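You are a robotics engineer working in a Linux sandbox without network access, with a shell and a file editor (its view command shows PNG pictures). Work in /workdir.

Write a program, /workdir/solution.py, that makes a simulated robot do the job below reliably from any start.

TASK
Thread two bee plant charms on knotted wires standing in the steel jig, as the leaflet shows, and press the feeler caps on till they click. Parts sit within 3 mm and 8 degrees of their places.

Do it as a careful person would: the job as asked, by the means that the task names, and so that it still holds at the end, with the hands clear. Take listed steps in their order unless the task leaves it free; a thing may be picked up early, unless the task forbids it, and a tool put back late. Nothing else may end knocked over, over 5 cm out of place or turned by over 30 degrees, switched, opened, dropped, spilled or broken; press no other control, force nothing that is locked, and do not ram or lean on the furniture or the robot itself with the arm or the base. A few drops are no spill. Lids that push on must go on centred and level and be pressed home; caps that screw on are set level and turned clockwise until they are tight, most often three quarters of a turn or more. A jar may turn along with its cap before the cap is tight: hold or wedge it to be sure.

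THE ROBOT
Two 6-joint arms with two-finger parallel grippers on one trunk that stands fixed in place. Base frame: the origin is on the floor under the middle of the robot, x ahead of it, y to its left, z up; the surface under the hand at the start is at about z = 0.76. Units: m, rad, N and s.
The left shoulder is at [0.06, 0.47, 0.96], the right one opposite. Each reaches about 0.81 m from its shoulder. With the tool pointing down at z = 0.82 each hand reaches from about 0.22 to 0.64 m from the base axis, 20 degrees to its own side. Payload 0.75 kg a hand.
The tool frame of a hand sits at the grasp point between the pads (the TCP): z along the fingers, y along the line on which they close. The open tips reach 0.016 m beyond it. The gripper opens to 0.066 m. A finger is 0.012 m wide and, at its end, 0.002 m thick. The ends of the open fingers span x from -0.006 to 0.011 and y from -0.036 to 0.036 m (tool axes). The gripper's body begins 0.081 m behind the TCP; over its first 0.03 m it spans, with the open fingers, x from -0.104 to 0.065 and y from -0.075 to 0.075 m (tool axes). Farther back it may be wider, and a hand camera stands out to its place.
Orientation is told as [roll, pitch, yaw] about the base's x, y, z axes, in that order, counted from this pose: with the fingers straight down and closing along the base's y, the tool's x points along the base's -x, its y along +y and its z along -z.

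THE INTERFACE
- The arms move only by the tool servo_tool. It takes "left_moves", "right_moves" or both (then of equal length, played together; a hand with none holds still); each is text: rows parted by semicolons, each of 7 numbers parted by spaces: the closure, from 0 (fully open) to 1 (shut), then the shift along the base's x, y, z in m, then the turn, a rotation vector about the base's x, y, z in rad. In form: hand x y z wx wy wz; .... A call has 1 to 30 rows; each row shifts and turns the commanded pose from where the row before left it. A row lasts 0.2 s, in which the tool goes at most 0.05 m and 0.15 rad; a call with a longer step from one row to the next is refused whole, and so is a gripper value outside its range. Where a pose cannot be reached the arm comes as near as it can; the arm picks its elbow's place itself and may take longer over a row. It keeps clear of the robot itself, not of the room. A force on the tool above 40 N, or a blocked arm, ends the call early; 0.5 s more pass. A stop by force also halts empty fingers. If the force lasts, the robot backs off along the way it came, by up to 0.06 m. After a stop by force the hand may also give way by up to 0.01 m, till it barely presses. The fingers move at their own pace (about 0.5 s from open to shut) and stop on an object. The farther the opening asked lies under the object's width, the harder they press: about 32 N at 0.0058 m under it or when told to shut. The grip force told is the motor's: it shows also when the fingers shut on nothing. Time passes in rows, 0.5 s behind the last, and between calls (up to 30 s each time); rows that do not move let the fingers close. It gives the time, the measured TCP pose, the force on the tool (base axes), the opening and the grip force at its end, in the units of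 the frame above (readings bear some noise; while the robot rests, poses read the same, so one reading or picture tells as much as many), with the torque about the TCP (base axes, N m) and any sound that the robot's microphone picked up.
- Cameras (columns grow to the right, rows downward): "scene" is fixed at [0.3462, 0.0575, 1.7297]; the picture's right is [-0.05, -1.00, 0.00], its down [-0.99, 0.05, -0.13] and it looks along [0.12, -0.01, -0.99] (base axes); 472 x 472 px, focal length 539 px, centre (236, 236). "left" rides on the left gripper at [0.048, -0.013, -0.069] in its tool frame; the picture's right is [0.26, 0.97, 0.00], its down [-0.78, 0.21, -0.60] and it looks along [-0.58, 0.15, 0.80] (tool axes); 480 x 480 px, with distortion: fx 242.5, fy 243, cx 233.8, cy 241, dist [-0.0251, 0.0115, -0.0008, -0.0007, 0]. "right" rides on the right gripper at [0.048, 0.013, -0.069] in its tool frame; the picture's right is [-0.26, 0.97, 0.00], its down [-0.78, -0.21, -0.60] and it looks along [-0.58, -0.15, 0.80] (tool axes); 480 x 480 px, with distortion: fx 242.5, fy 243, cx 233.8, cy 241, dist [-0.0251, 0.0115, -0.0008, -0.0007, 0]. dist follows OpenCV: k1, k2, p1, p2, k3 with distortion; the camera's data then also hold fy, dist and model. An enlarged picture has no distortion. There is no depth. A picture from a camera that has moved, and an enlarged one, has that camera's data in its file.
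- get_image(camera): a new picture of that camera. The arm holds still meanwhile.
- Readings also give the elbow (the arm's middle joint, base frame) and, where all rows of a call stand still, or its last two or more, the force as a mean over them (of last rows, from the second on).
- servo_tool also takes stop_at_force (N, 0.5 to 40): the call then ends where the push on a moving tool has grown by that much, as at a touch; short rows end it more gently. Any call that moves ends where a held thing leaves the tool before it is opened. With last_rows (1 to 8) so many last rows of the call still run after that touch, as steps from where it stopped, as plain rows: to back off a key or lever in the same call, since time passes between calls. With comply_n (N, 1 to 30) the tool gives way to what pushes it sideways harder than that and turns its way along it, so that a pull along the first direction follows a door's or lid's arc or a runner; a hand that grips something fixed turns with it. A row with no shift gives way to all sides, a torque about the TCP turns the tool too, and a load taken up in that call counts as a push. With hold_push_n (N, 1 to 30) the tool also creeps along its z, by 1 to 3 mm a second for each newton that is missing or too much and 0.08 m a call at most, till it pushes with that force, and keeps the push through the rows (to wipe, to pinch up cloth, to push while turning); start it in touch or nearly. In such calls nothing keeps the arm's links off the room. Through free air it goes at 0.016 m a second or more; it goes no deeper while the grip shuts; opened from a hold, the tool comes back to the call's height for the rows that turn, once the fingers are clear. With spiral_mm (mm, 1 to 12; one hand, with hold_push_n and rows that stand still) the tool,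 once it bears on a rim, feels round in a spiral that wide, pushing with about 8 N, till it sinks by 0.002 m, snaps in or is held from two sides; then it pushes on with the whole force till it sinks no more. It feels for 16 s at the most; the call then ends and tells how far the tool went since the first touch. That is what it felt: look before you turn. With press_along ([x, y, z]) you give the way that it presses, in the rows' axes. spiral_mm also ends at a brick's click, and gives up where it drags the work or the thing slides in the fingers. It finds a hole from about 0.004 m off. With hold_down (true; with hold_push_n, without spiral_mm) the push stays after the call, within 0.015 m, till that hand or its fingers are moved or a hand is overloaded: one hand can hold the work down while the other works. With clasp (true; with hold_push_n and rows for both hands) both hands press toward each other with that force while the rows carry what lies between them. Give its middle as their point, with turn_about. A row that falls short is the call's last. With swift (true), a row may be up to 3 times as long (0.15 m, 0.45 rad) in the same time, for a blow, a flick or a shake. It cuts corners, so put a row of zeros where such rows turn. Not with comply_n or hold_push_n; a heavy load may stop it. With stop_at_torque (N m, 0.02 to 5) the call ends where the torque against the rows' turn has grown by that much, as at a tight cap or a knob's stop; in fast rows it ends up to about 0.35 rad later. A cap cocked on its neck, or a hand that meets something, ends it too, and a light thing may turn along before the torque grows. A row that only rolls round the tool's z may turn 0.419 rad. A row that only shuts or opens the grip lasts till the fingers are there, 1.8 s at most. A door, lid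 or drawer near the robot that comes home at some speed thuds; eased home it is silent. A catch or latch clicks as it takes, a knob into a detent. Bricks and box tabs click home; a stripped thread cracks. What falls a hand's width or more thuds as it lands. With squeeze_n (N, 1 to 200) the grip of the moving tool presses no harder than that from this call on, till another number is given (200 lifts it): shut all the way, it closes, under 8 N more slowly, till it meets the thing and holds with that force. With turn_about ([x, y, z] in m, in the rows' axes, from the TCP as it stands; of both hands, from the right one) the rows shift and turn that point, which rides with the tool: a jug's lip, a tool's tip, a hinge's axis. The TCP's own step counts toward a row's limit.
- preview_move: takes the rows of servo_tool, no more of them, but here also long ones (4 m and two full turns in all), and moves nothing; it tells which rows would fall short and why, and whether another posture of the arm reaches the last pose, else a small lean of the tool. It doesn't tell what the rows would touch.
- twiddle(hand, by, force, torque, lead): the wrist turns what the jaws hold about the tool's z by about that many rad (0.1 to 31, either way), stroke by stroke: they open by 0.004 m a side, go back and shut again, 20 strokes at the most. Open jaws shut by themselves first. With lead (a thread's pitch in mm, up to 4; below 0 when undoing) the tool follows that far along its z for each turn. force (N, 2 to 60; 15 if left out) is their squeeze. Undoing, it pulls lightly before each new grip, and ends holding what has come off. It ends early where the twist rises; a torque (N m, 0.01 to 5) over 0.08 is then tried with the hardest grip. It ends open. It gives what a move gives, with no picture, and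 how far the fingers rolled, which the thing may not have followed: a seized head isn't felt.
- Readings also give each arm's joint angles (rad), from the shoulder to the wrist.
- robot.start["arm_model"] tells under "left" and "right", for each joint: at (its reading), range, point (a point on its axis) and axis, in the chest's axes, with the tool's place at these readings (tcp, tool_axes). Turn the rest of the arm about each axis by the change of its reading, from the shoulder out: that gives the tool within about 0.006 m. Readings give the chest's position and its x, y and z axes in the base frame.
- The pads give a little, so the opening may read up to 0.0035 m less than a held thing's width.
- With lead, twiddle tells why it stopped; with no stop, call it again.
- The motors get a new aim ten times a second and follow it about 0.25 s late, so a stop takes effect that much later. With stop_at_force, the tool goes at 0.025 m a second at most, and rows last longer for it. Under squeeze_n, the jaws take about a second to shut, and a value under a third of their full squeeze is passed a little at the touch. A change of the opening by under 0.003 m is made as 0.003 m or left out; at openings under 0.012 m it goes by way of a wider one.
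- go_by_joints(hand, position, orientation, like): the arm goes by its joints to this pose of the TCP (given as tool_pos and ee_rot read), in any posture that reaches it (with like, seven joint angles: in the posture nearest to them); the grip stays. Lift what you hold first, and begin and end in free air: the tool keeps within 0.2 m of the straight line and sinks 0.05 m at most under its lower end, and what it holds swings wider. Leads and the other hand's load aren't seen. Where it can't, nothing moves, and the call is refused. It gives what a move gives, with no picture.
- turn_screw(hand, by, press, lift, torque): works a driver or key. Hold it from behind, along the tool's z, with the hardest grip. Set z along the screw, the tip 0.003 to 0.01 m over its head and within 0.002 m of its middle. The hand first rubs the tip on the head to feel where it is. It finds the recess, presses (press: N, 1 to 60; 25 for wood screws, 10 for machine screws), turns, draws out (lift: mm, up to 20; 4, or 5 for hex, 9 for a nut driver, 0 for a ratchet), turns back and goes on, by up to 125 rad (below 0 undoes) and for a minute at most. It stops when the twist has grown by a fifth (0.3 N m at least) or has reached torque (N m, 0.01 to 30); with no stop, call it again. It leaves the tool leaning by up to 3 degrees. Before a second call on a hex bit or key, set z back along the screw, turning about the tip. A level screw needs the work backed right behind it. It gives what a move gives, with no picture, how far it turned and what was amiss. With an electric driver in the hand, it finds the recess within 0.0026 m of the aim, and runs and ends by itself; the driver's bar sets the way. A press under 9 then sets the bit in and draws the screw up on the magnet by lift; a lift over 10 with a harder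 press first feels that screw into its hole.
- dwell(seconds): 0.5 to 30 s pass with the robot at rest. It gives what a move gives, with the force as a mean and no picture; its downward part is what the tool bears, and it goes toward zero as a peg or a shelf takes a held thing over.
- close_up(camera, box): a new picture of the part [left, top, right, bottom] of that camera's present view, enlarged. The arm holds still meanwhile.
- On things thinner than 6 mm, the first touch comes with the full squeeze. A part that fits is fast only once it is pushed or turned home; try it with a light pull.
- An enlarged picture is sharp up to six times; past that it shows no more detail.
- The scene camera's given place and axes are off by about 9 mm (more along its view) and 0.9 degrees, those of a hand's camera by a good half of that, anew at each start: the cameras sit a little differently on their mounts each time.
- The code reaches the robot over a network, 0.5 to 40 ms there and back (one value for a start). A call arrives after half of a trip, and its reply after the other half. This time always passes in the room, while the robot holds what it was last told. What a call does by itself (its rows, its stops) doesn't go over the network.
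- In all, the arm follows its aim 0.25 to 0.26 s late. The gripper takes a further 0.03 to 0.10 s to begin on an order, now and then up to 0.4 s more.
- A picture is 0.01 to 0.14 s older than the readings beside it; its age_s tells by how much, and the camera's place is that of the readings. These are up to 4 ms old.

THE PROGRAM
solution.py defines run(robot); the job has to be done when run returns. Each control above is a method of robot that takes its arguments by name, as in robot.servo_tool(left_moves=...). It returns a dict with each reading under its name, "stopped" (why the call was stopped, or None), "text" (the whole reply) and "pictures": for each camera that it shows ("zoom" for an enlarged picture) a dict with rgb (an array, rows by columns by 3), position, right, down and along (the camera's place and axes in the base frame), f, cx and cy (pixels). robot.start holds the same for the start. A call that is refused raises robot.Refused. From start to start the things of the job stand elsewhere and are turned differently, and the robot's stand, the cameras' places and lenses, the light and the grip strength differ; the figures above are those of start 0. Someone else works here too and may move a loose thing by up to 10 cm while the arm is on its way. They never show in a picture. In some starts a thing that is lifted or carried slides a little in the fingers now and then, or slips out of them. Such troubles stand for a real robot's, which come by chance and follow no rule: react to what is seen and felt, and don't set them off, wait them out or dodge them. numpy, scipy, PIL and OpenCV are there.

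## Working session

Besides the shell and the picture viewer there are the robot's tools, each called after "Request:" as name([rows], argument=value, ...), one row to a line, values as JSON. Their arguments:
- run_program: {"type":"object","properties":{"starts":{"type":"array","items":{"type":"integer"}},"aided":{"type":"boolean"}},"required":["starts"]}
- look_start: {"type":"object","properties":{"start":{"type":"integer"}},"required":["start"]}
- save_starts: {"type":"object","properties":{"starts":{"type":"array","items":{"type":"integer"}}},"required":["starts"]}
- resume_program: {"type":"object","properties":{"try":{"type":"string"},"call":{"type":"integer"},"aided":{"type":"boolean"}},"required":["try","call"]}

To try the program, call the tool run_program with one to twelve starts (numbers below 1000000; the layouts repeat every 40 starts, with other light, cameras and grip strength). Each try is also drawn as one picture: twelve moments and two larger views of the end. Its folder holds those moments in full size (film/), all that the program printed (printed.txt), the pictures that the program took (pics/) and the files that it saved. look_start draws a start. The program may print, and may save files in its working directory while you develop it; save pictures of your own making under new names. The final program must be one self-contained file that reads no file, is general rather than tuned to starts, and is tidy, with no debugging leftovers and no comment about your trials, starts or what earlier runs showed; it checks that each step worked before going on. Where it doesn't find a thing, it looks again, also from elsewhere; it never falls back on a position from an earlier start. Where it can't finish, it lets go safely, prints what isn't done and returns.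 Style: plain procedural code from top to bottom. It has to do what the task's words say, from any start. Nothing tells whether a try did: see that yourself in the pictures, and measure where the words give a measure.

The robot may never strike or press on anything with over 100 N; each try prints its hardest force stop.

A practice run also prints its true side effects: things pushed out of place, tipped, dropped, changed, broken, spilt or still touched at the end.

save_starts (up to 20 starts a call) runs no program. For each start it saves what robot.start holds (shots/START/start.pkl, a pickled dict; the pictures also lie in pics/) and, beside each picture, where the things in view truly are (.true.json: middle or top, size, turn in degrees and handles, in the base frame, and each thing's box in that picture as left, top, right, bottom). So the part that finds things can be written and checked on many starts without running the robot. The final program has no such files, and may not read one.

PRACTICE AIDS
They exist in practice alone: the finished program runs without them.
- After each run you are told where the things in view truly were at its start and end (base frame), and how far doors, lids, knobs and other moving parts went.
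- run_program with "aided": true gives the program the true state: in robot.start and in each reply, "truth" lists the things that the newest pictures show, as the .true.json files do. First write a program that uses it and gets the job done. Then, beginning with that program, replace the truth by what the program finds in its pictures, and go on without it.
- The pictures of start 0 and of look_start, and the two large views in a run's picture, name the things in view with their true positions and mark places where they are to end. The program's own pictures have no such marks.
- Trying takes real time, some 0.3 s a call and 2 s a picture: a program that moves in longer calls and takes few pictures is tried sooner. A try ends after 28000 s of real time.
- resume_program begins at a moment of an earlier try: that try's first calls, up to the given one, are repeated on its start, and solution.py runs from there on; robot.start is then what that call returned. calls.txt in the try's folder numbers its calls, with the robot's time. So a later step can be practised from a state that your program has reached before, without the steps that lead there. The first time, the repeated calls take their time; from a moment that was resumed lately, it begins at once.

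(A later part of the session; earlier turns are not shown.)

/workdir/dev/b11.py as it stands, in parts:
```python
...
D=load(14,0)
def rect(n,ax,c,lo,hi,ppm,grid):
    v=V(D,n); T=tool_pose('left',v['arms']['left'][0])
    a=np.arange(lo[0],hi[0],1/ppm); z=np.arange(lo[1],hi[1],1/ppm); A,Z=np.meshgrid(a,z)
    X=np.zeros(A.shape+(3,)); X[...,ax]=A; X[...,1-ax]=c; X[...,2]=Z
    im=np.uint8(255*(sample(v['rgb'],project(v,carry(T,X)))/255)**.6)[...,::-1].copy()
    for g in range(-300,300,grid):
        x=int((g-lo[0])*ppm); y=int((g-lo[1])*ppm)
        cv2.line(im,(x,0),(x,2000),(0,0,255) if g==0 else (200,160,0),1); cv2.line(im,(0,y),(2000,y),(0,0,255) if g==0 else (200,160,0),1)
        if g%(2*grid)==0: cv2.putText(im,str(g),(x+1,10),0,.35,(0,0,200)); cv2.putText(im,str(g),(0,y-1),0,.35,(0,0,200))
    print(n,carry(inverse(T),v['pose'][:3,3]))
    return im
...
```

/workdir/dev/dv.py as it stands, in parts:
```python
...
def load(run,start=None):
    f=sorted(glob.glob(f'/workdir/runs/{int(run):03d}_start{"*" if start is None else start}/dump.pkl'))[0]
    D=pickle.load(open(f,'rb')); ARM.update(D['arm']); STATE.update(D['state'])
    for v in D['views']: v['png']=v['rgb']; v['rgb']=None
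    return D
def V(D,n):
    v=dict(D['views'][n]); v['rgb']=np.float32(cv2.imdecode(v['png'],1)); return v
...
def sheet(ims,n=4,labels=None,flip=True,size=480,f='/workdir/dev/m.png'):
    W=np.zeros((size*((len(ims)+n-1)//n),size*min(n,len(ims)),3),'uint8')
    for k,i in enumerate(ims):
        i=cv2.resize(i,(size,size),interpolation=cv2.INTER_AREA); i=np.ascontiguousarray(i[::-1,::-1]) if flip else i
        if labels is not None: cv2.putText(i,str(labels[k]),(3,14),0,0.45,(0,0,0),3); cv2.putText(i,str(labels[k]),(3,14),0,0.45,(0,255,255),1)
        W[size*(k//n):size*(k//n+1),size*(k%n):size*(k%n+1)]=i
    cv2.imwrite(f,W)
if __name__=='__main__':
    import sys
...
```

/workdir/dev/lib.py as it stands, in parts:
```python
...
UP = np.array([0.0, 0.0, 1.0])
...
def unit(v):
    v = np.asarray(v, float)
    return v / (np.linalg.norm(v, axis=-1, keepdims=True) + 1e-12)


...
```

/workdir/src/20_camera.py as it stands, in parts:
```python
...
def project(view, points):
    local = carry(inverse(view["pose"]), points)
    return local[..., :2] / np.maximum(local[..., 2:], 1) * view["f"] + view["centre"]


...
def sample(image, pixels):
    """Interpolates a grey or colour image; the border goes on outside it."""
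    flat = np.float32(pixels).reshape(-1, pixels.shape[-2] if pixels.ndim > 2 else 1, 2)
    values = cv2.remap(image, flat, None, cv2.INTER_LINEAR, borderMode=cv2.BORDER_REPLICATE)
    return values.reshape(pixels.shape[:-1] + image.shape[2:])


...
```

View /workdir/dev/m1.png

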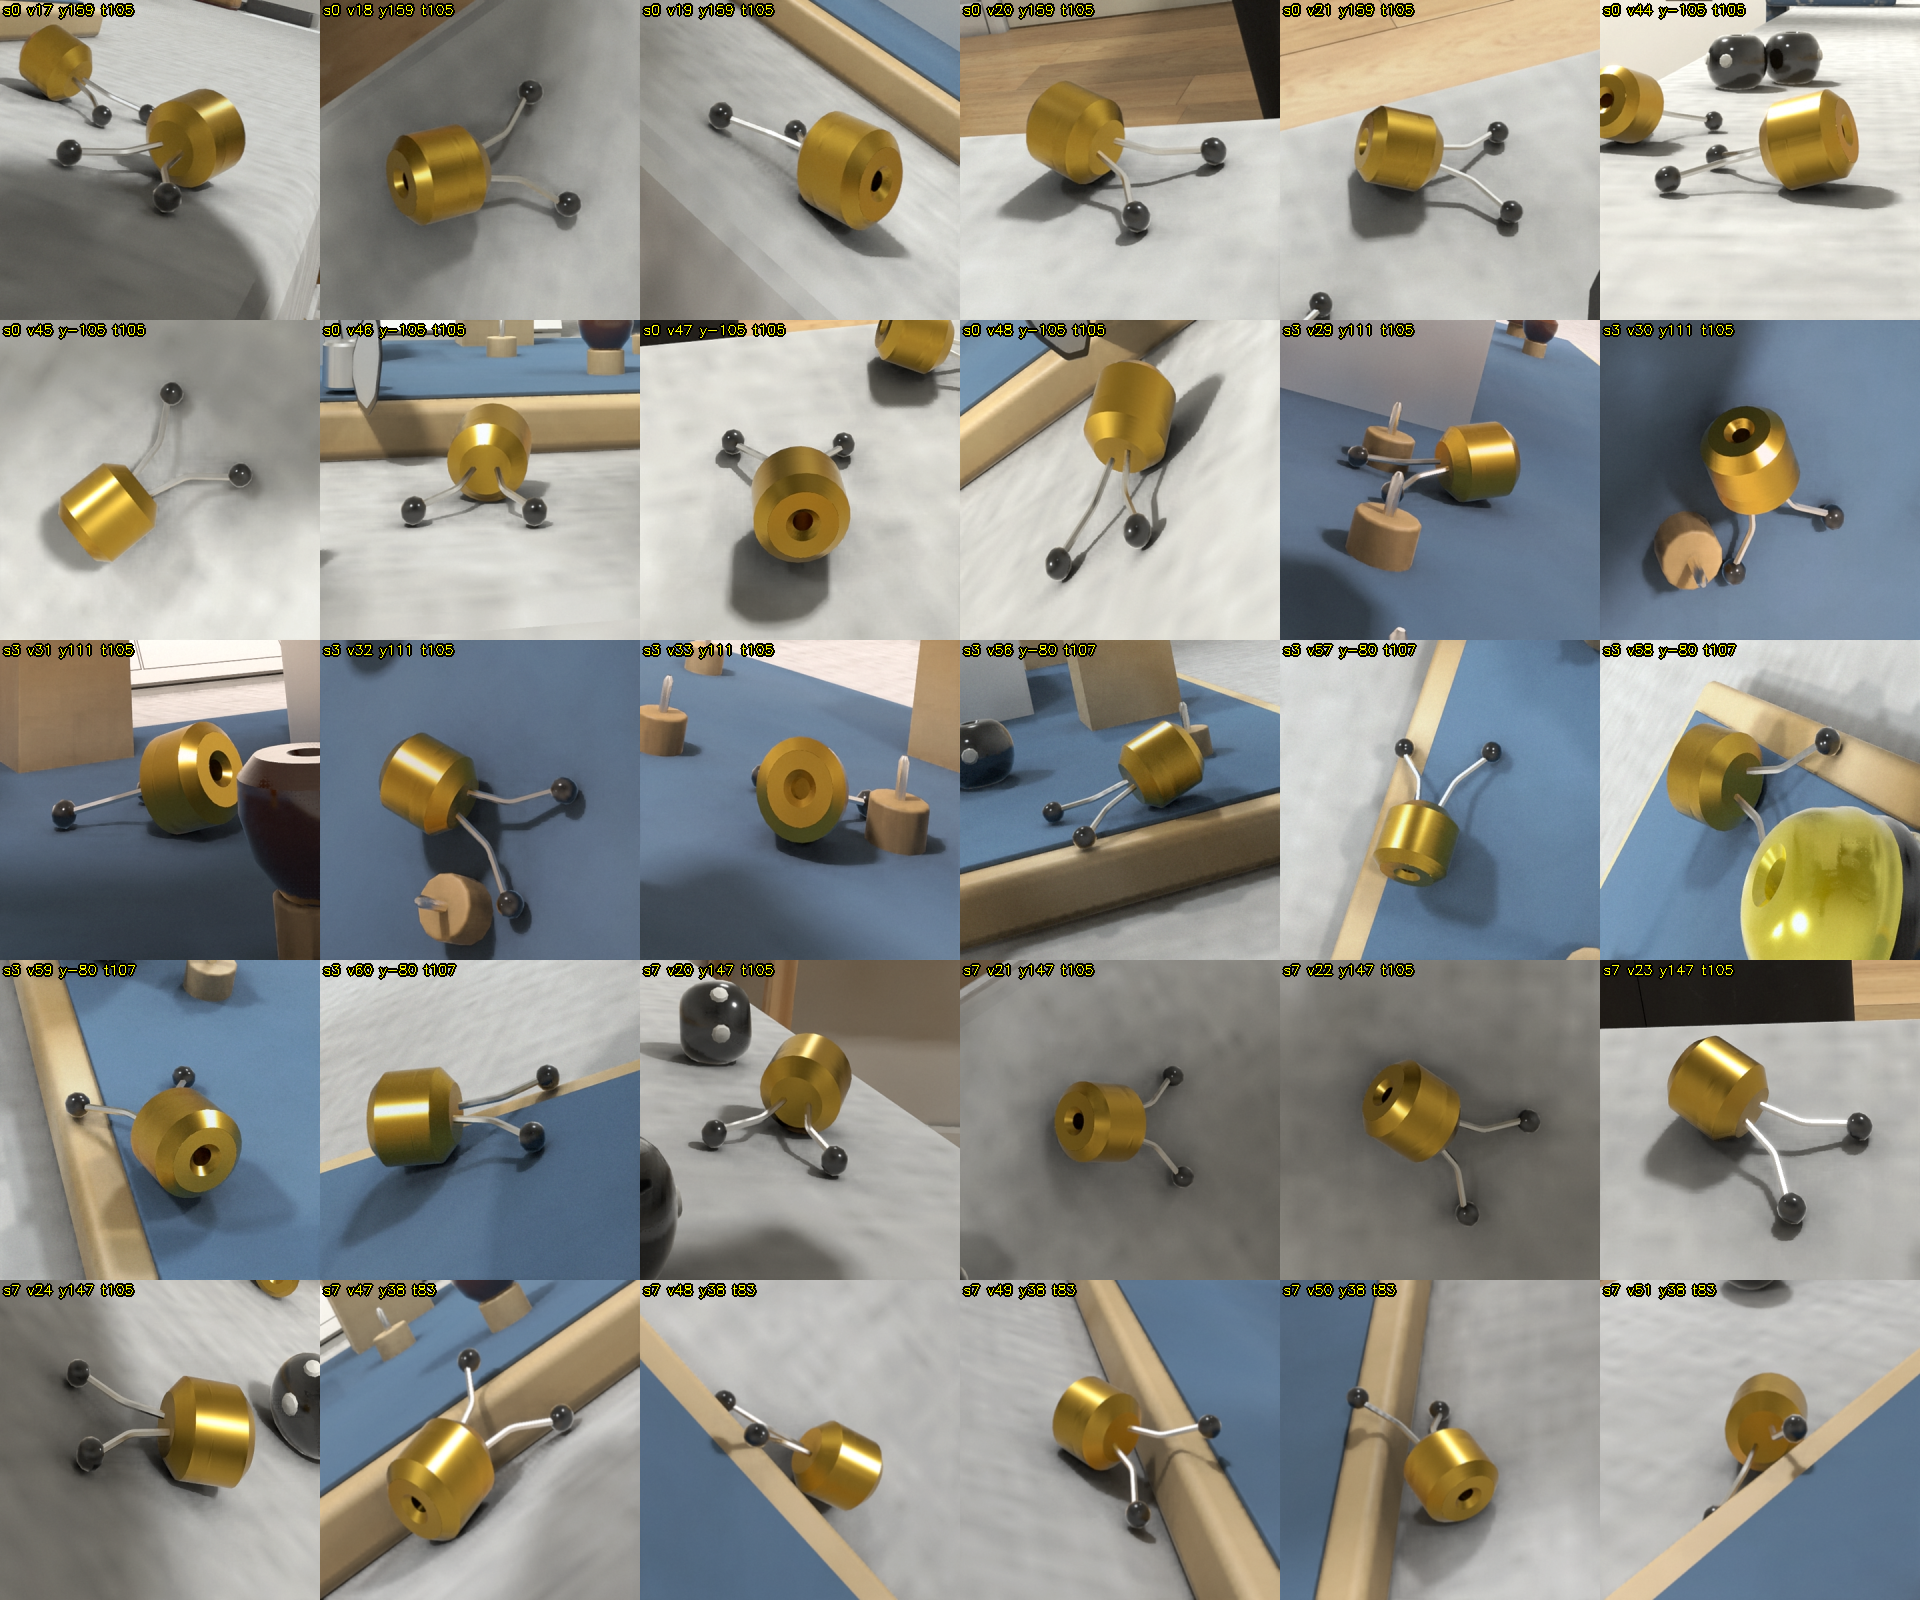

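View /workdir/dev/m2.png

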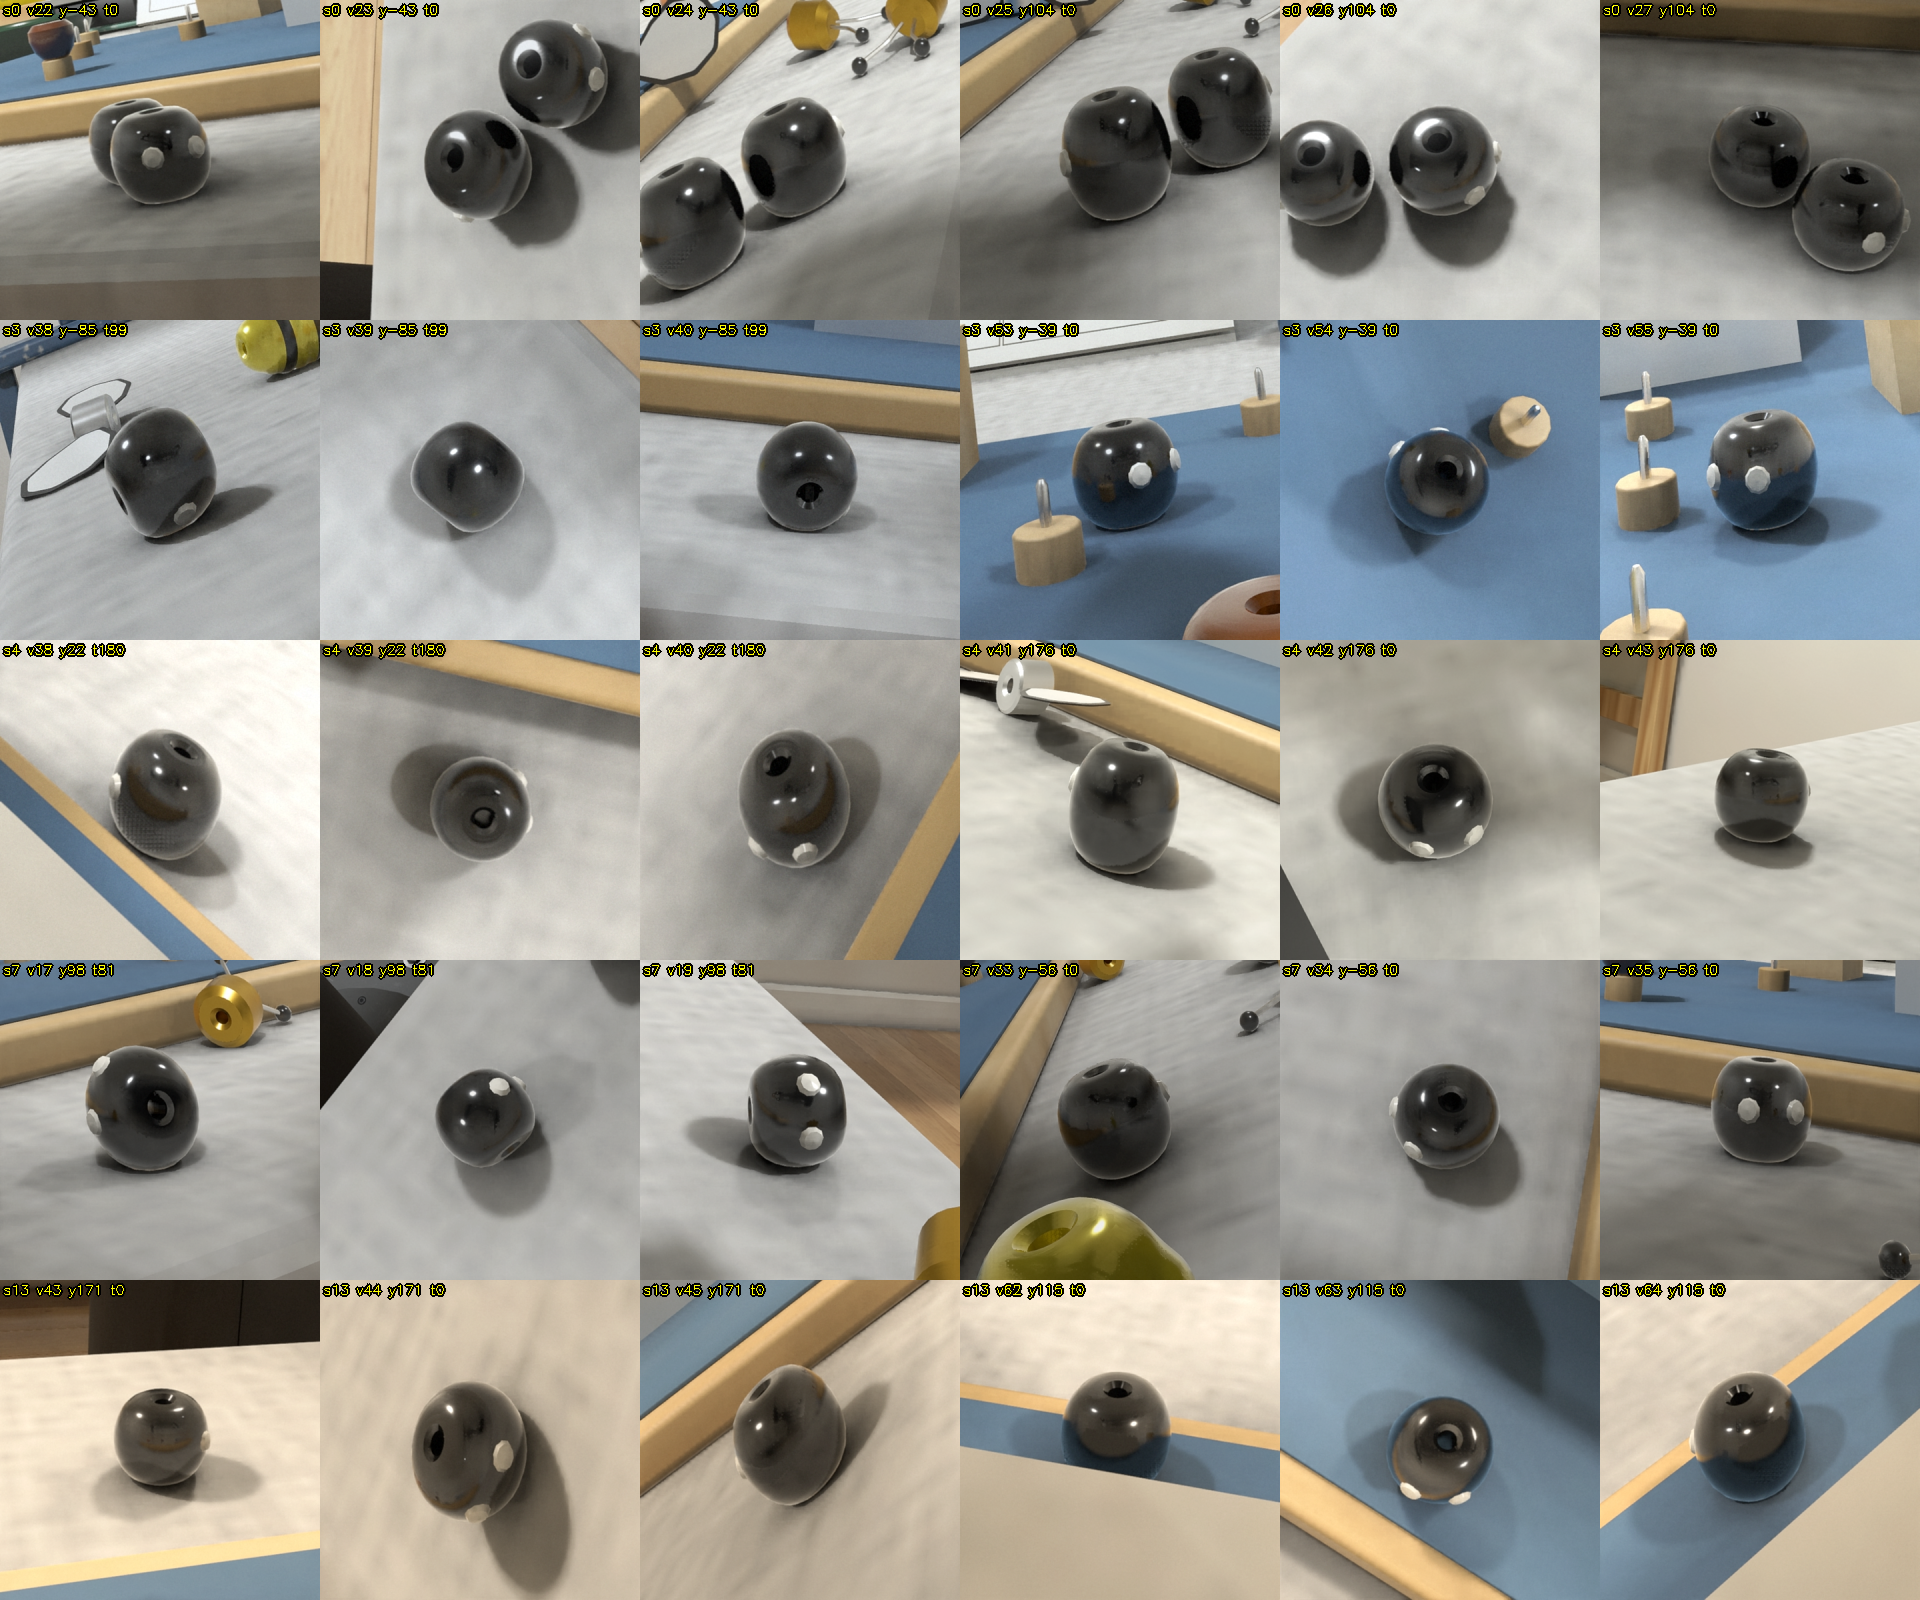

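View /workdir/dev/m.png

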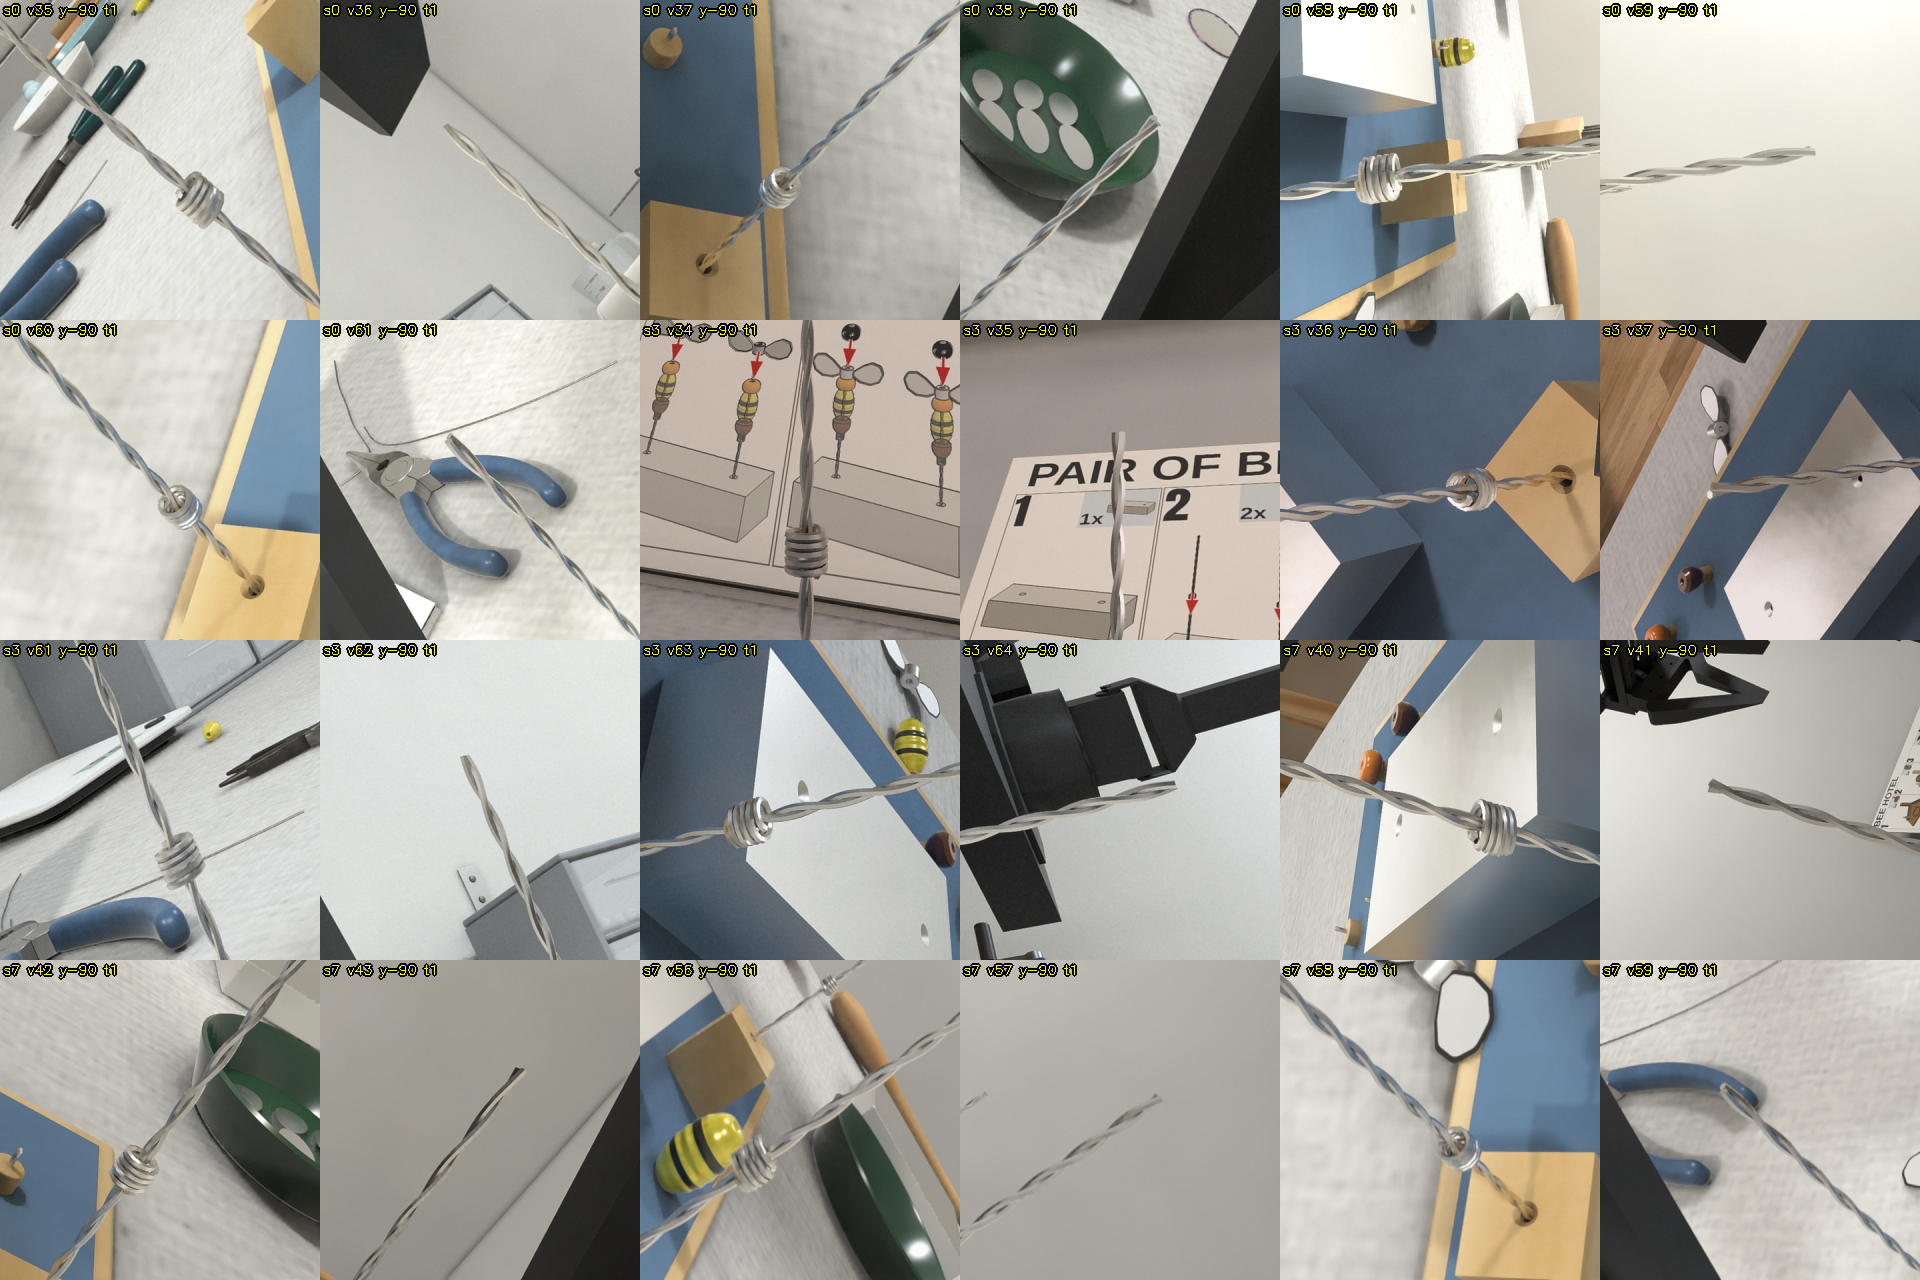

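```bash
cd /workdir/dev && cat >> dv.py <<'E'
def rect(v,origin,ex,ez,half,size=640,gamma=0.8,step=2):
    g=(np.arange(size)+0.5)/size*2*half-half
    P=origin+g[None,:,None]*ex-g[:,None,None]*ez
    im=sample(v['rgb'],project(v,P)); im=np.ascontiguousarray(np.uint8(255*(im[...,::-1].clip(0,255)/255)**gamma))
    for a in range(-int(half)//step*step,int(half)+1,step):
        for b in range(-int(half)//step*step,int(half)+1,step):
            cv2.circle(im,(int((a+half)/2/half*size),int((b+half)/2/half*size)),2 if a==0 or b==0 else 1,(0,0,255) if a%10 or b%10 else (0,255,0),-1)
    return im
E
python - <<'E'
import re
s=open('/workdir/dev/dv.py').read()
i=s.index("if __name__"); j=s.index("def rect")
open('/workdir/dev/dv.py','w').write(s[:i]+s[j:]+s[i:j])
E
cat > c4.py <<'E'
from dv import *
ims=[];lab=[]
best={}
for s in (0,3,4,7,13):
    D=load(17,s)
    for n,name,c,yaw,tilt in D['index']:
        v=D['views'][n]; d=unit(v['pose'][:3,3]-c)
        if tilt<2 and 'wings' not in name and abs(project(v,c)-240).max()<60: best.setdefault(name,[]).append((d[2],s,n,c))
for name in ('tail bead','collar bead','striped body bead','eyed head bead','knotted twin wire'):
    for e,s,n,c in sorted(best[name],key=lambda t:t[0])[:2 if 'wire' in name else 1]:
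        D=load(17,s); v=V(D,n); d=unit(v['pose'][:3,3]-c); ex=unit(np.cross(UP,d))
        ims.append(rect(v,c,ex,UP,12)); lab.append(f'{name} el{np.degrees(np.arcsin(e)):.0f}')
sheet(ims,3,lab,False,640)
E
python c4.py
```

```text
(no output)
```

View /workdir/dev/m.png

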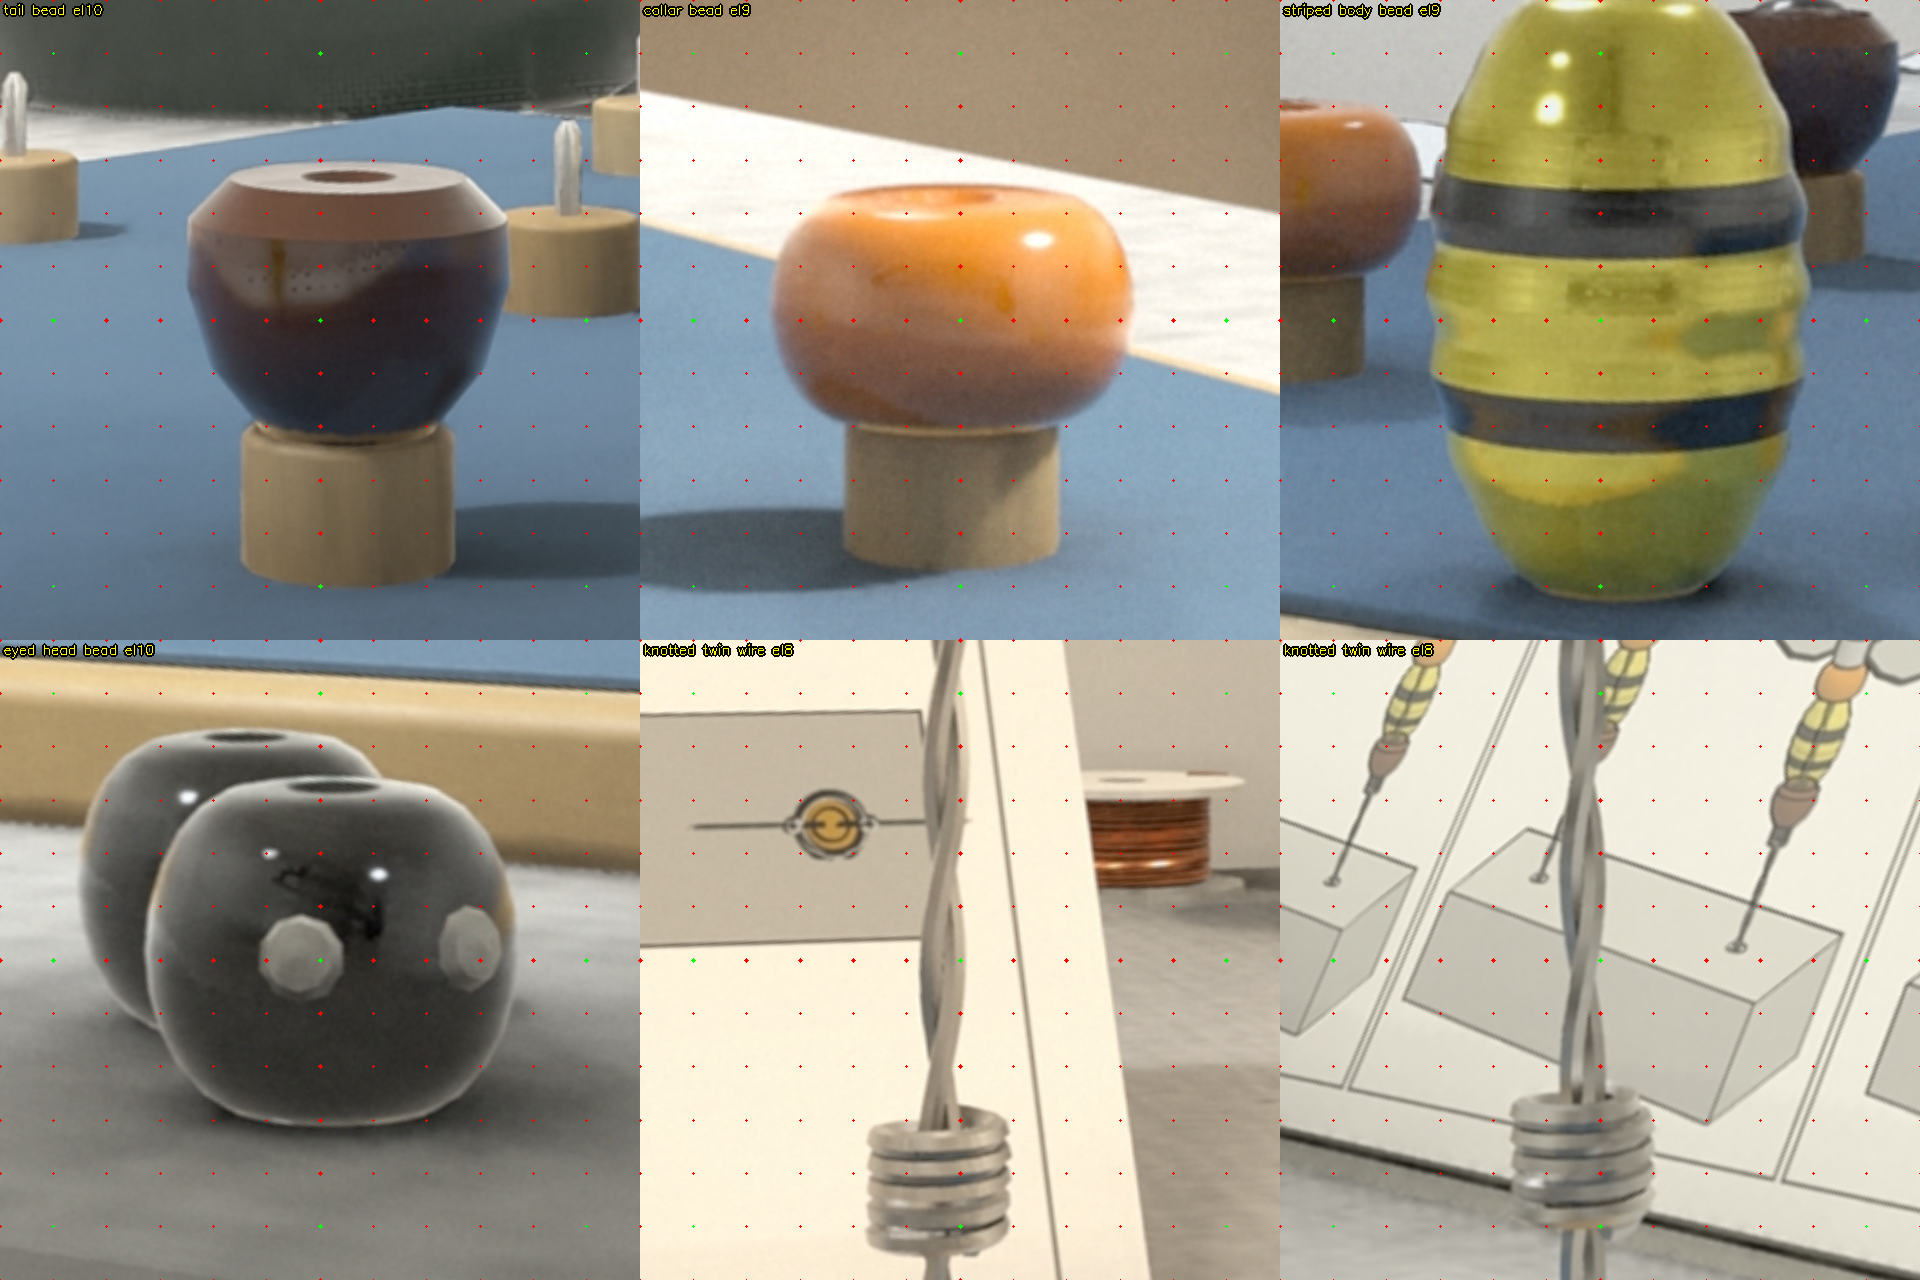

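```bash
cd /workdir/dev && cat > c5.py <<'E'
from dv import *
ims=[]
D=load(17,3); v=V(D,17); a=np.radians(67)
ims.append(rect(v,np.array([-132,119,9.]),np.array([np.cos(a),np.sin(a),0]),UP,30,960))
D=load(17,0); v=V(D,45)
c=[t for t in D['index'] if t[0]==45][0][2]
for a in np.radians([-105]):
    ex=np.array([np.cos(a),np.sin(a),0]); 
    d=np.cross(UP,ex)
    ims.append(rect(v,c+[0,0,0.],ex,-d*np.cos(np.radians(15))*-1-UP*np.sin(np.radians(15)),15,960)); print(unit(v['pose'][:3,3]-c))
sheet(ims,2,None,False,960)
E
python c5.py
```

```text
[-0.16  0.29  0.94]
```

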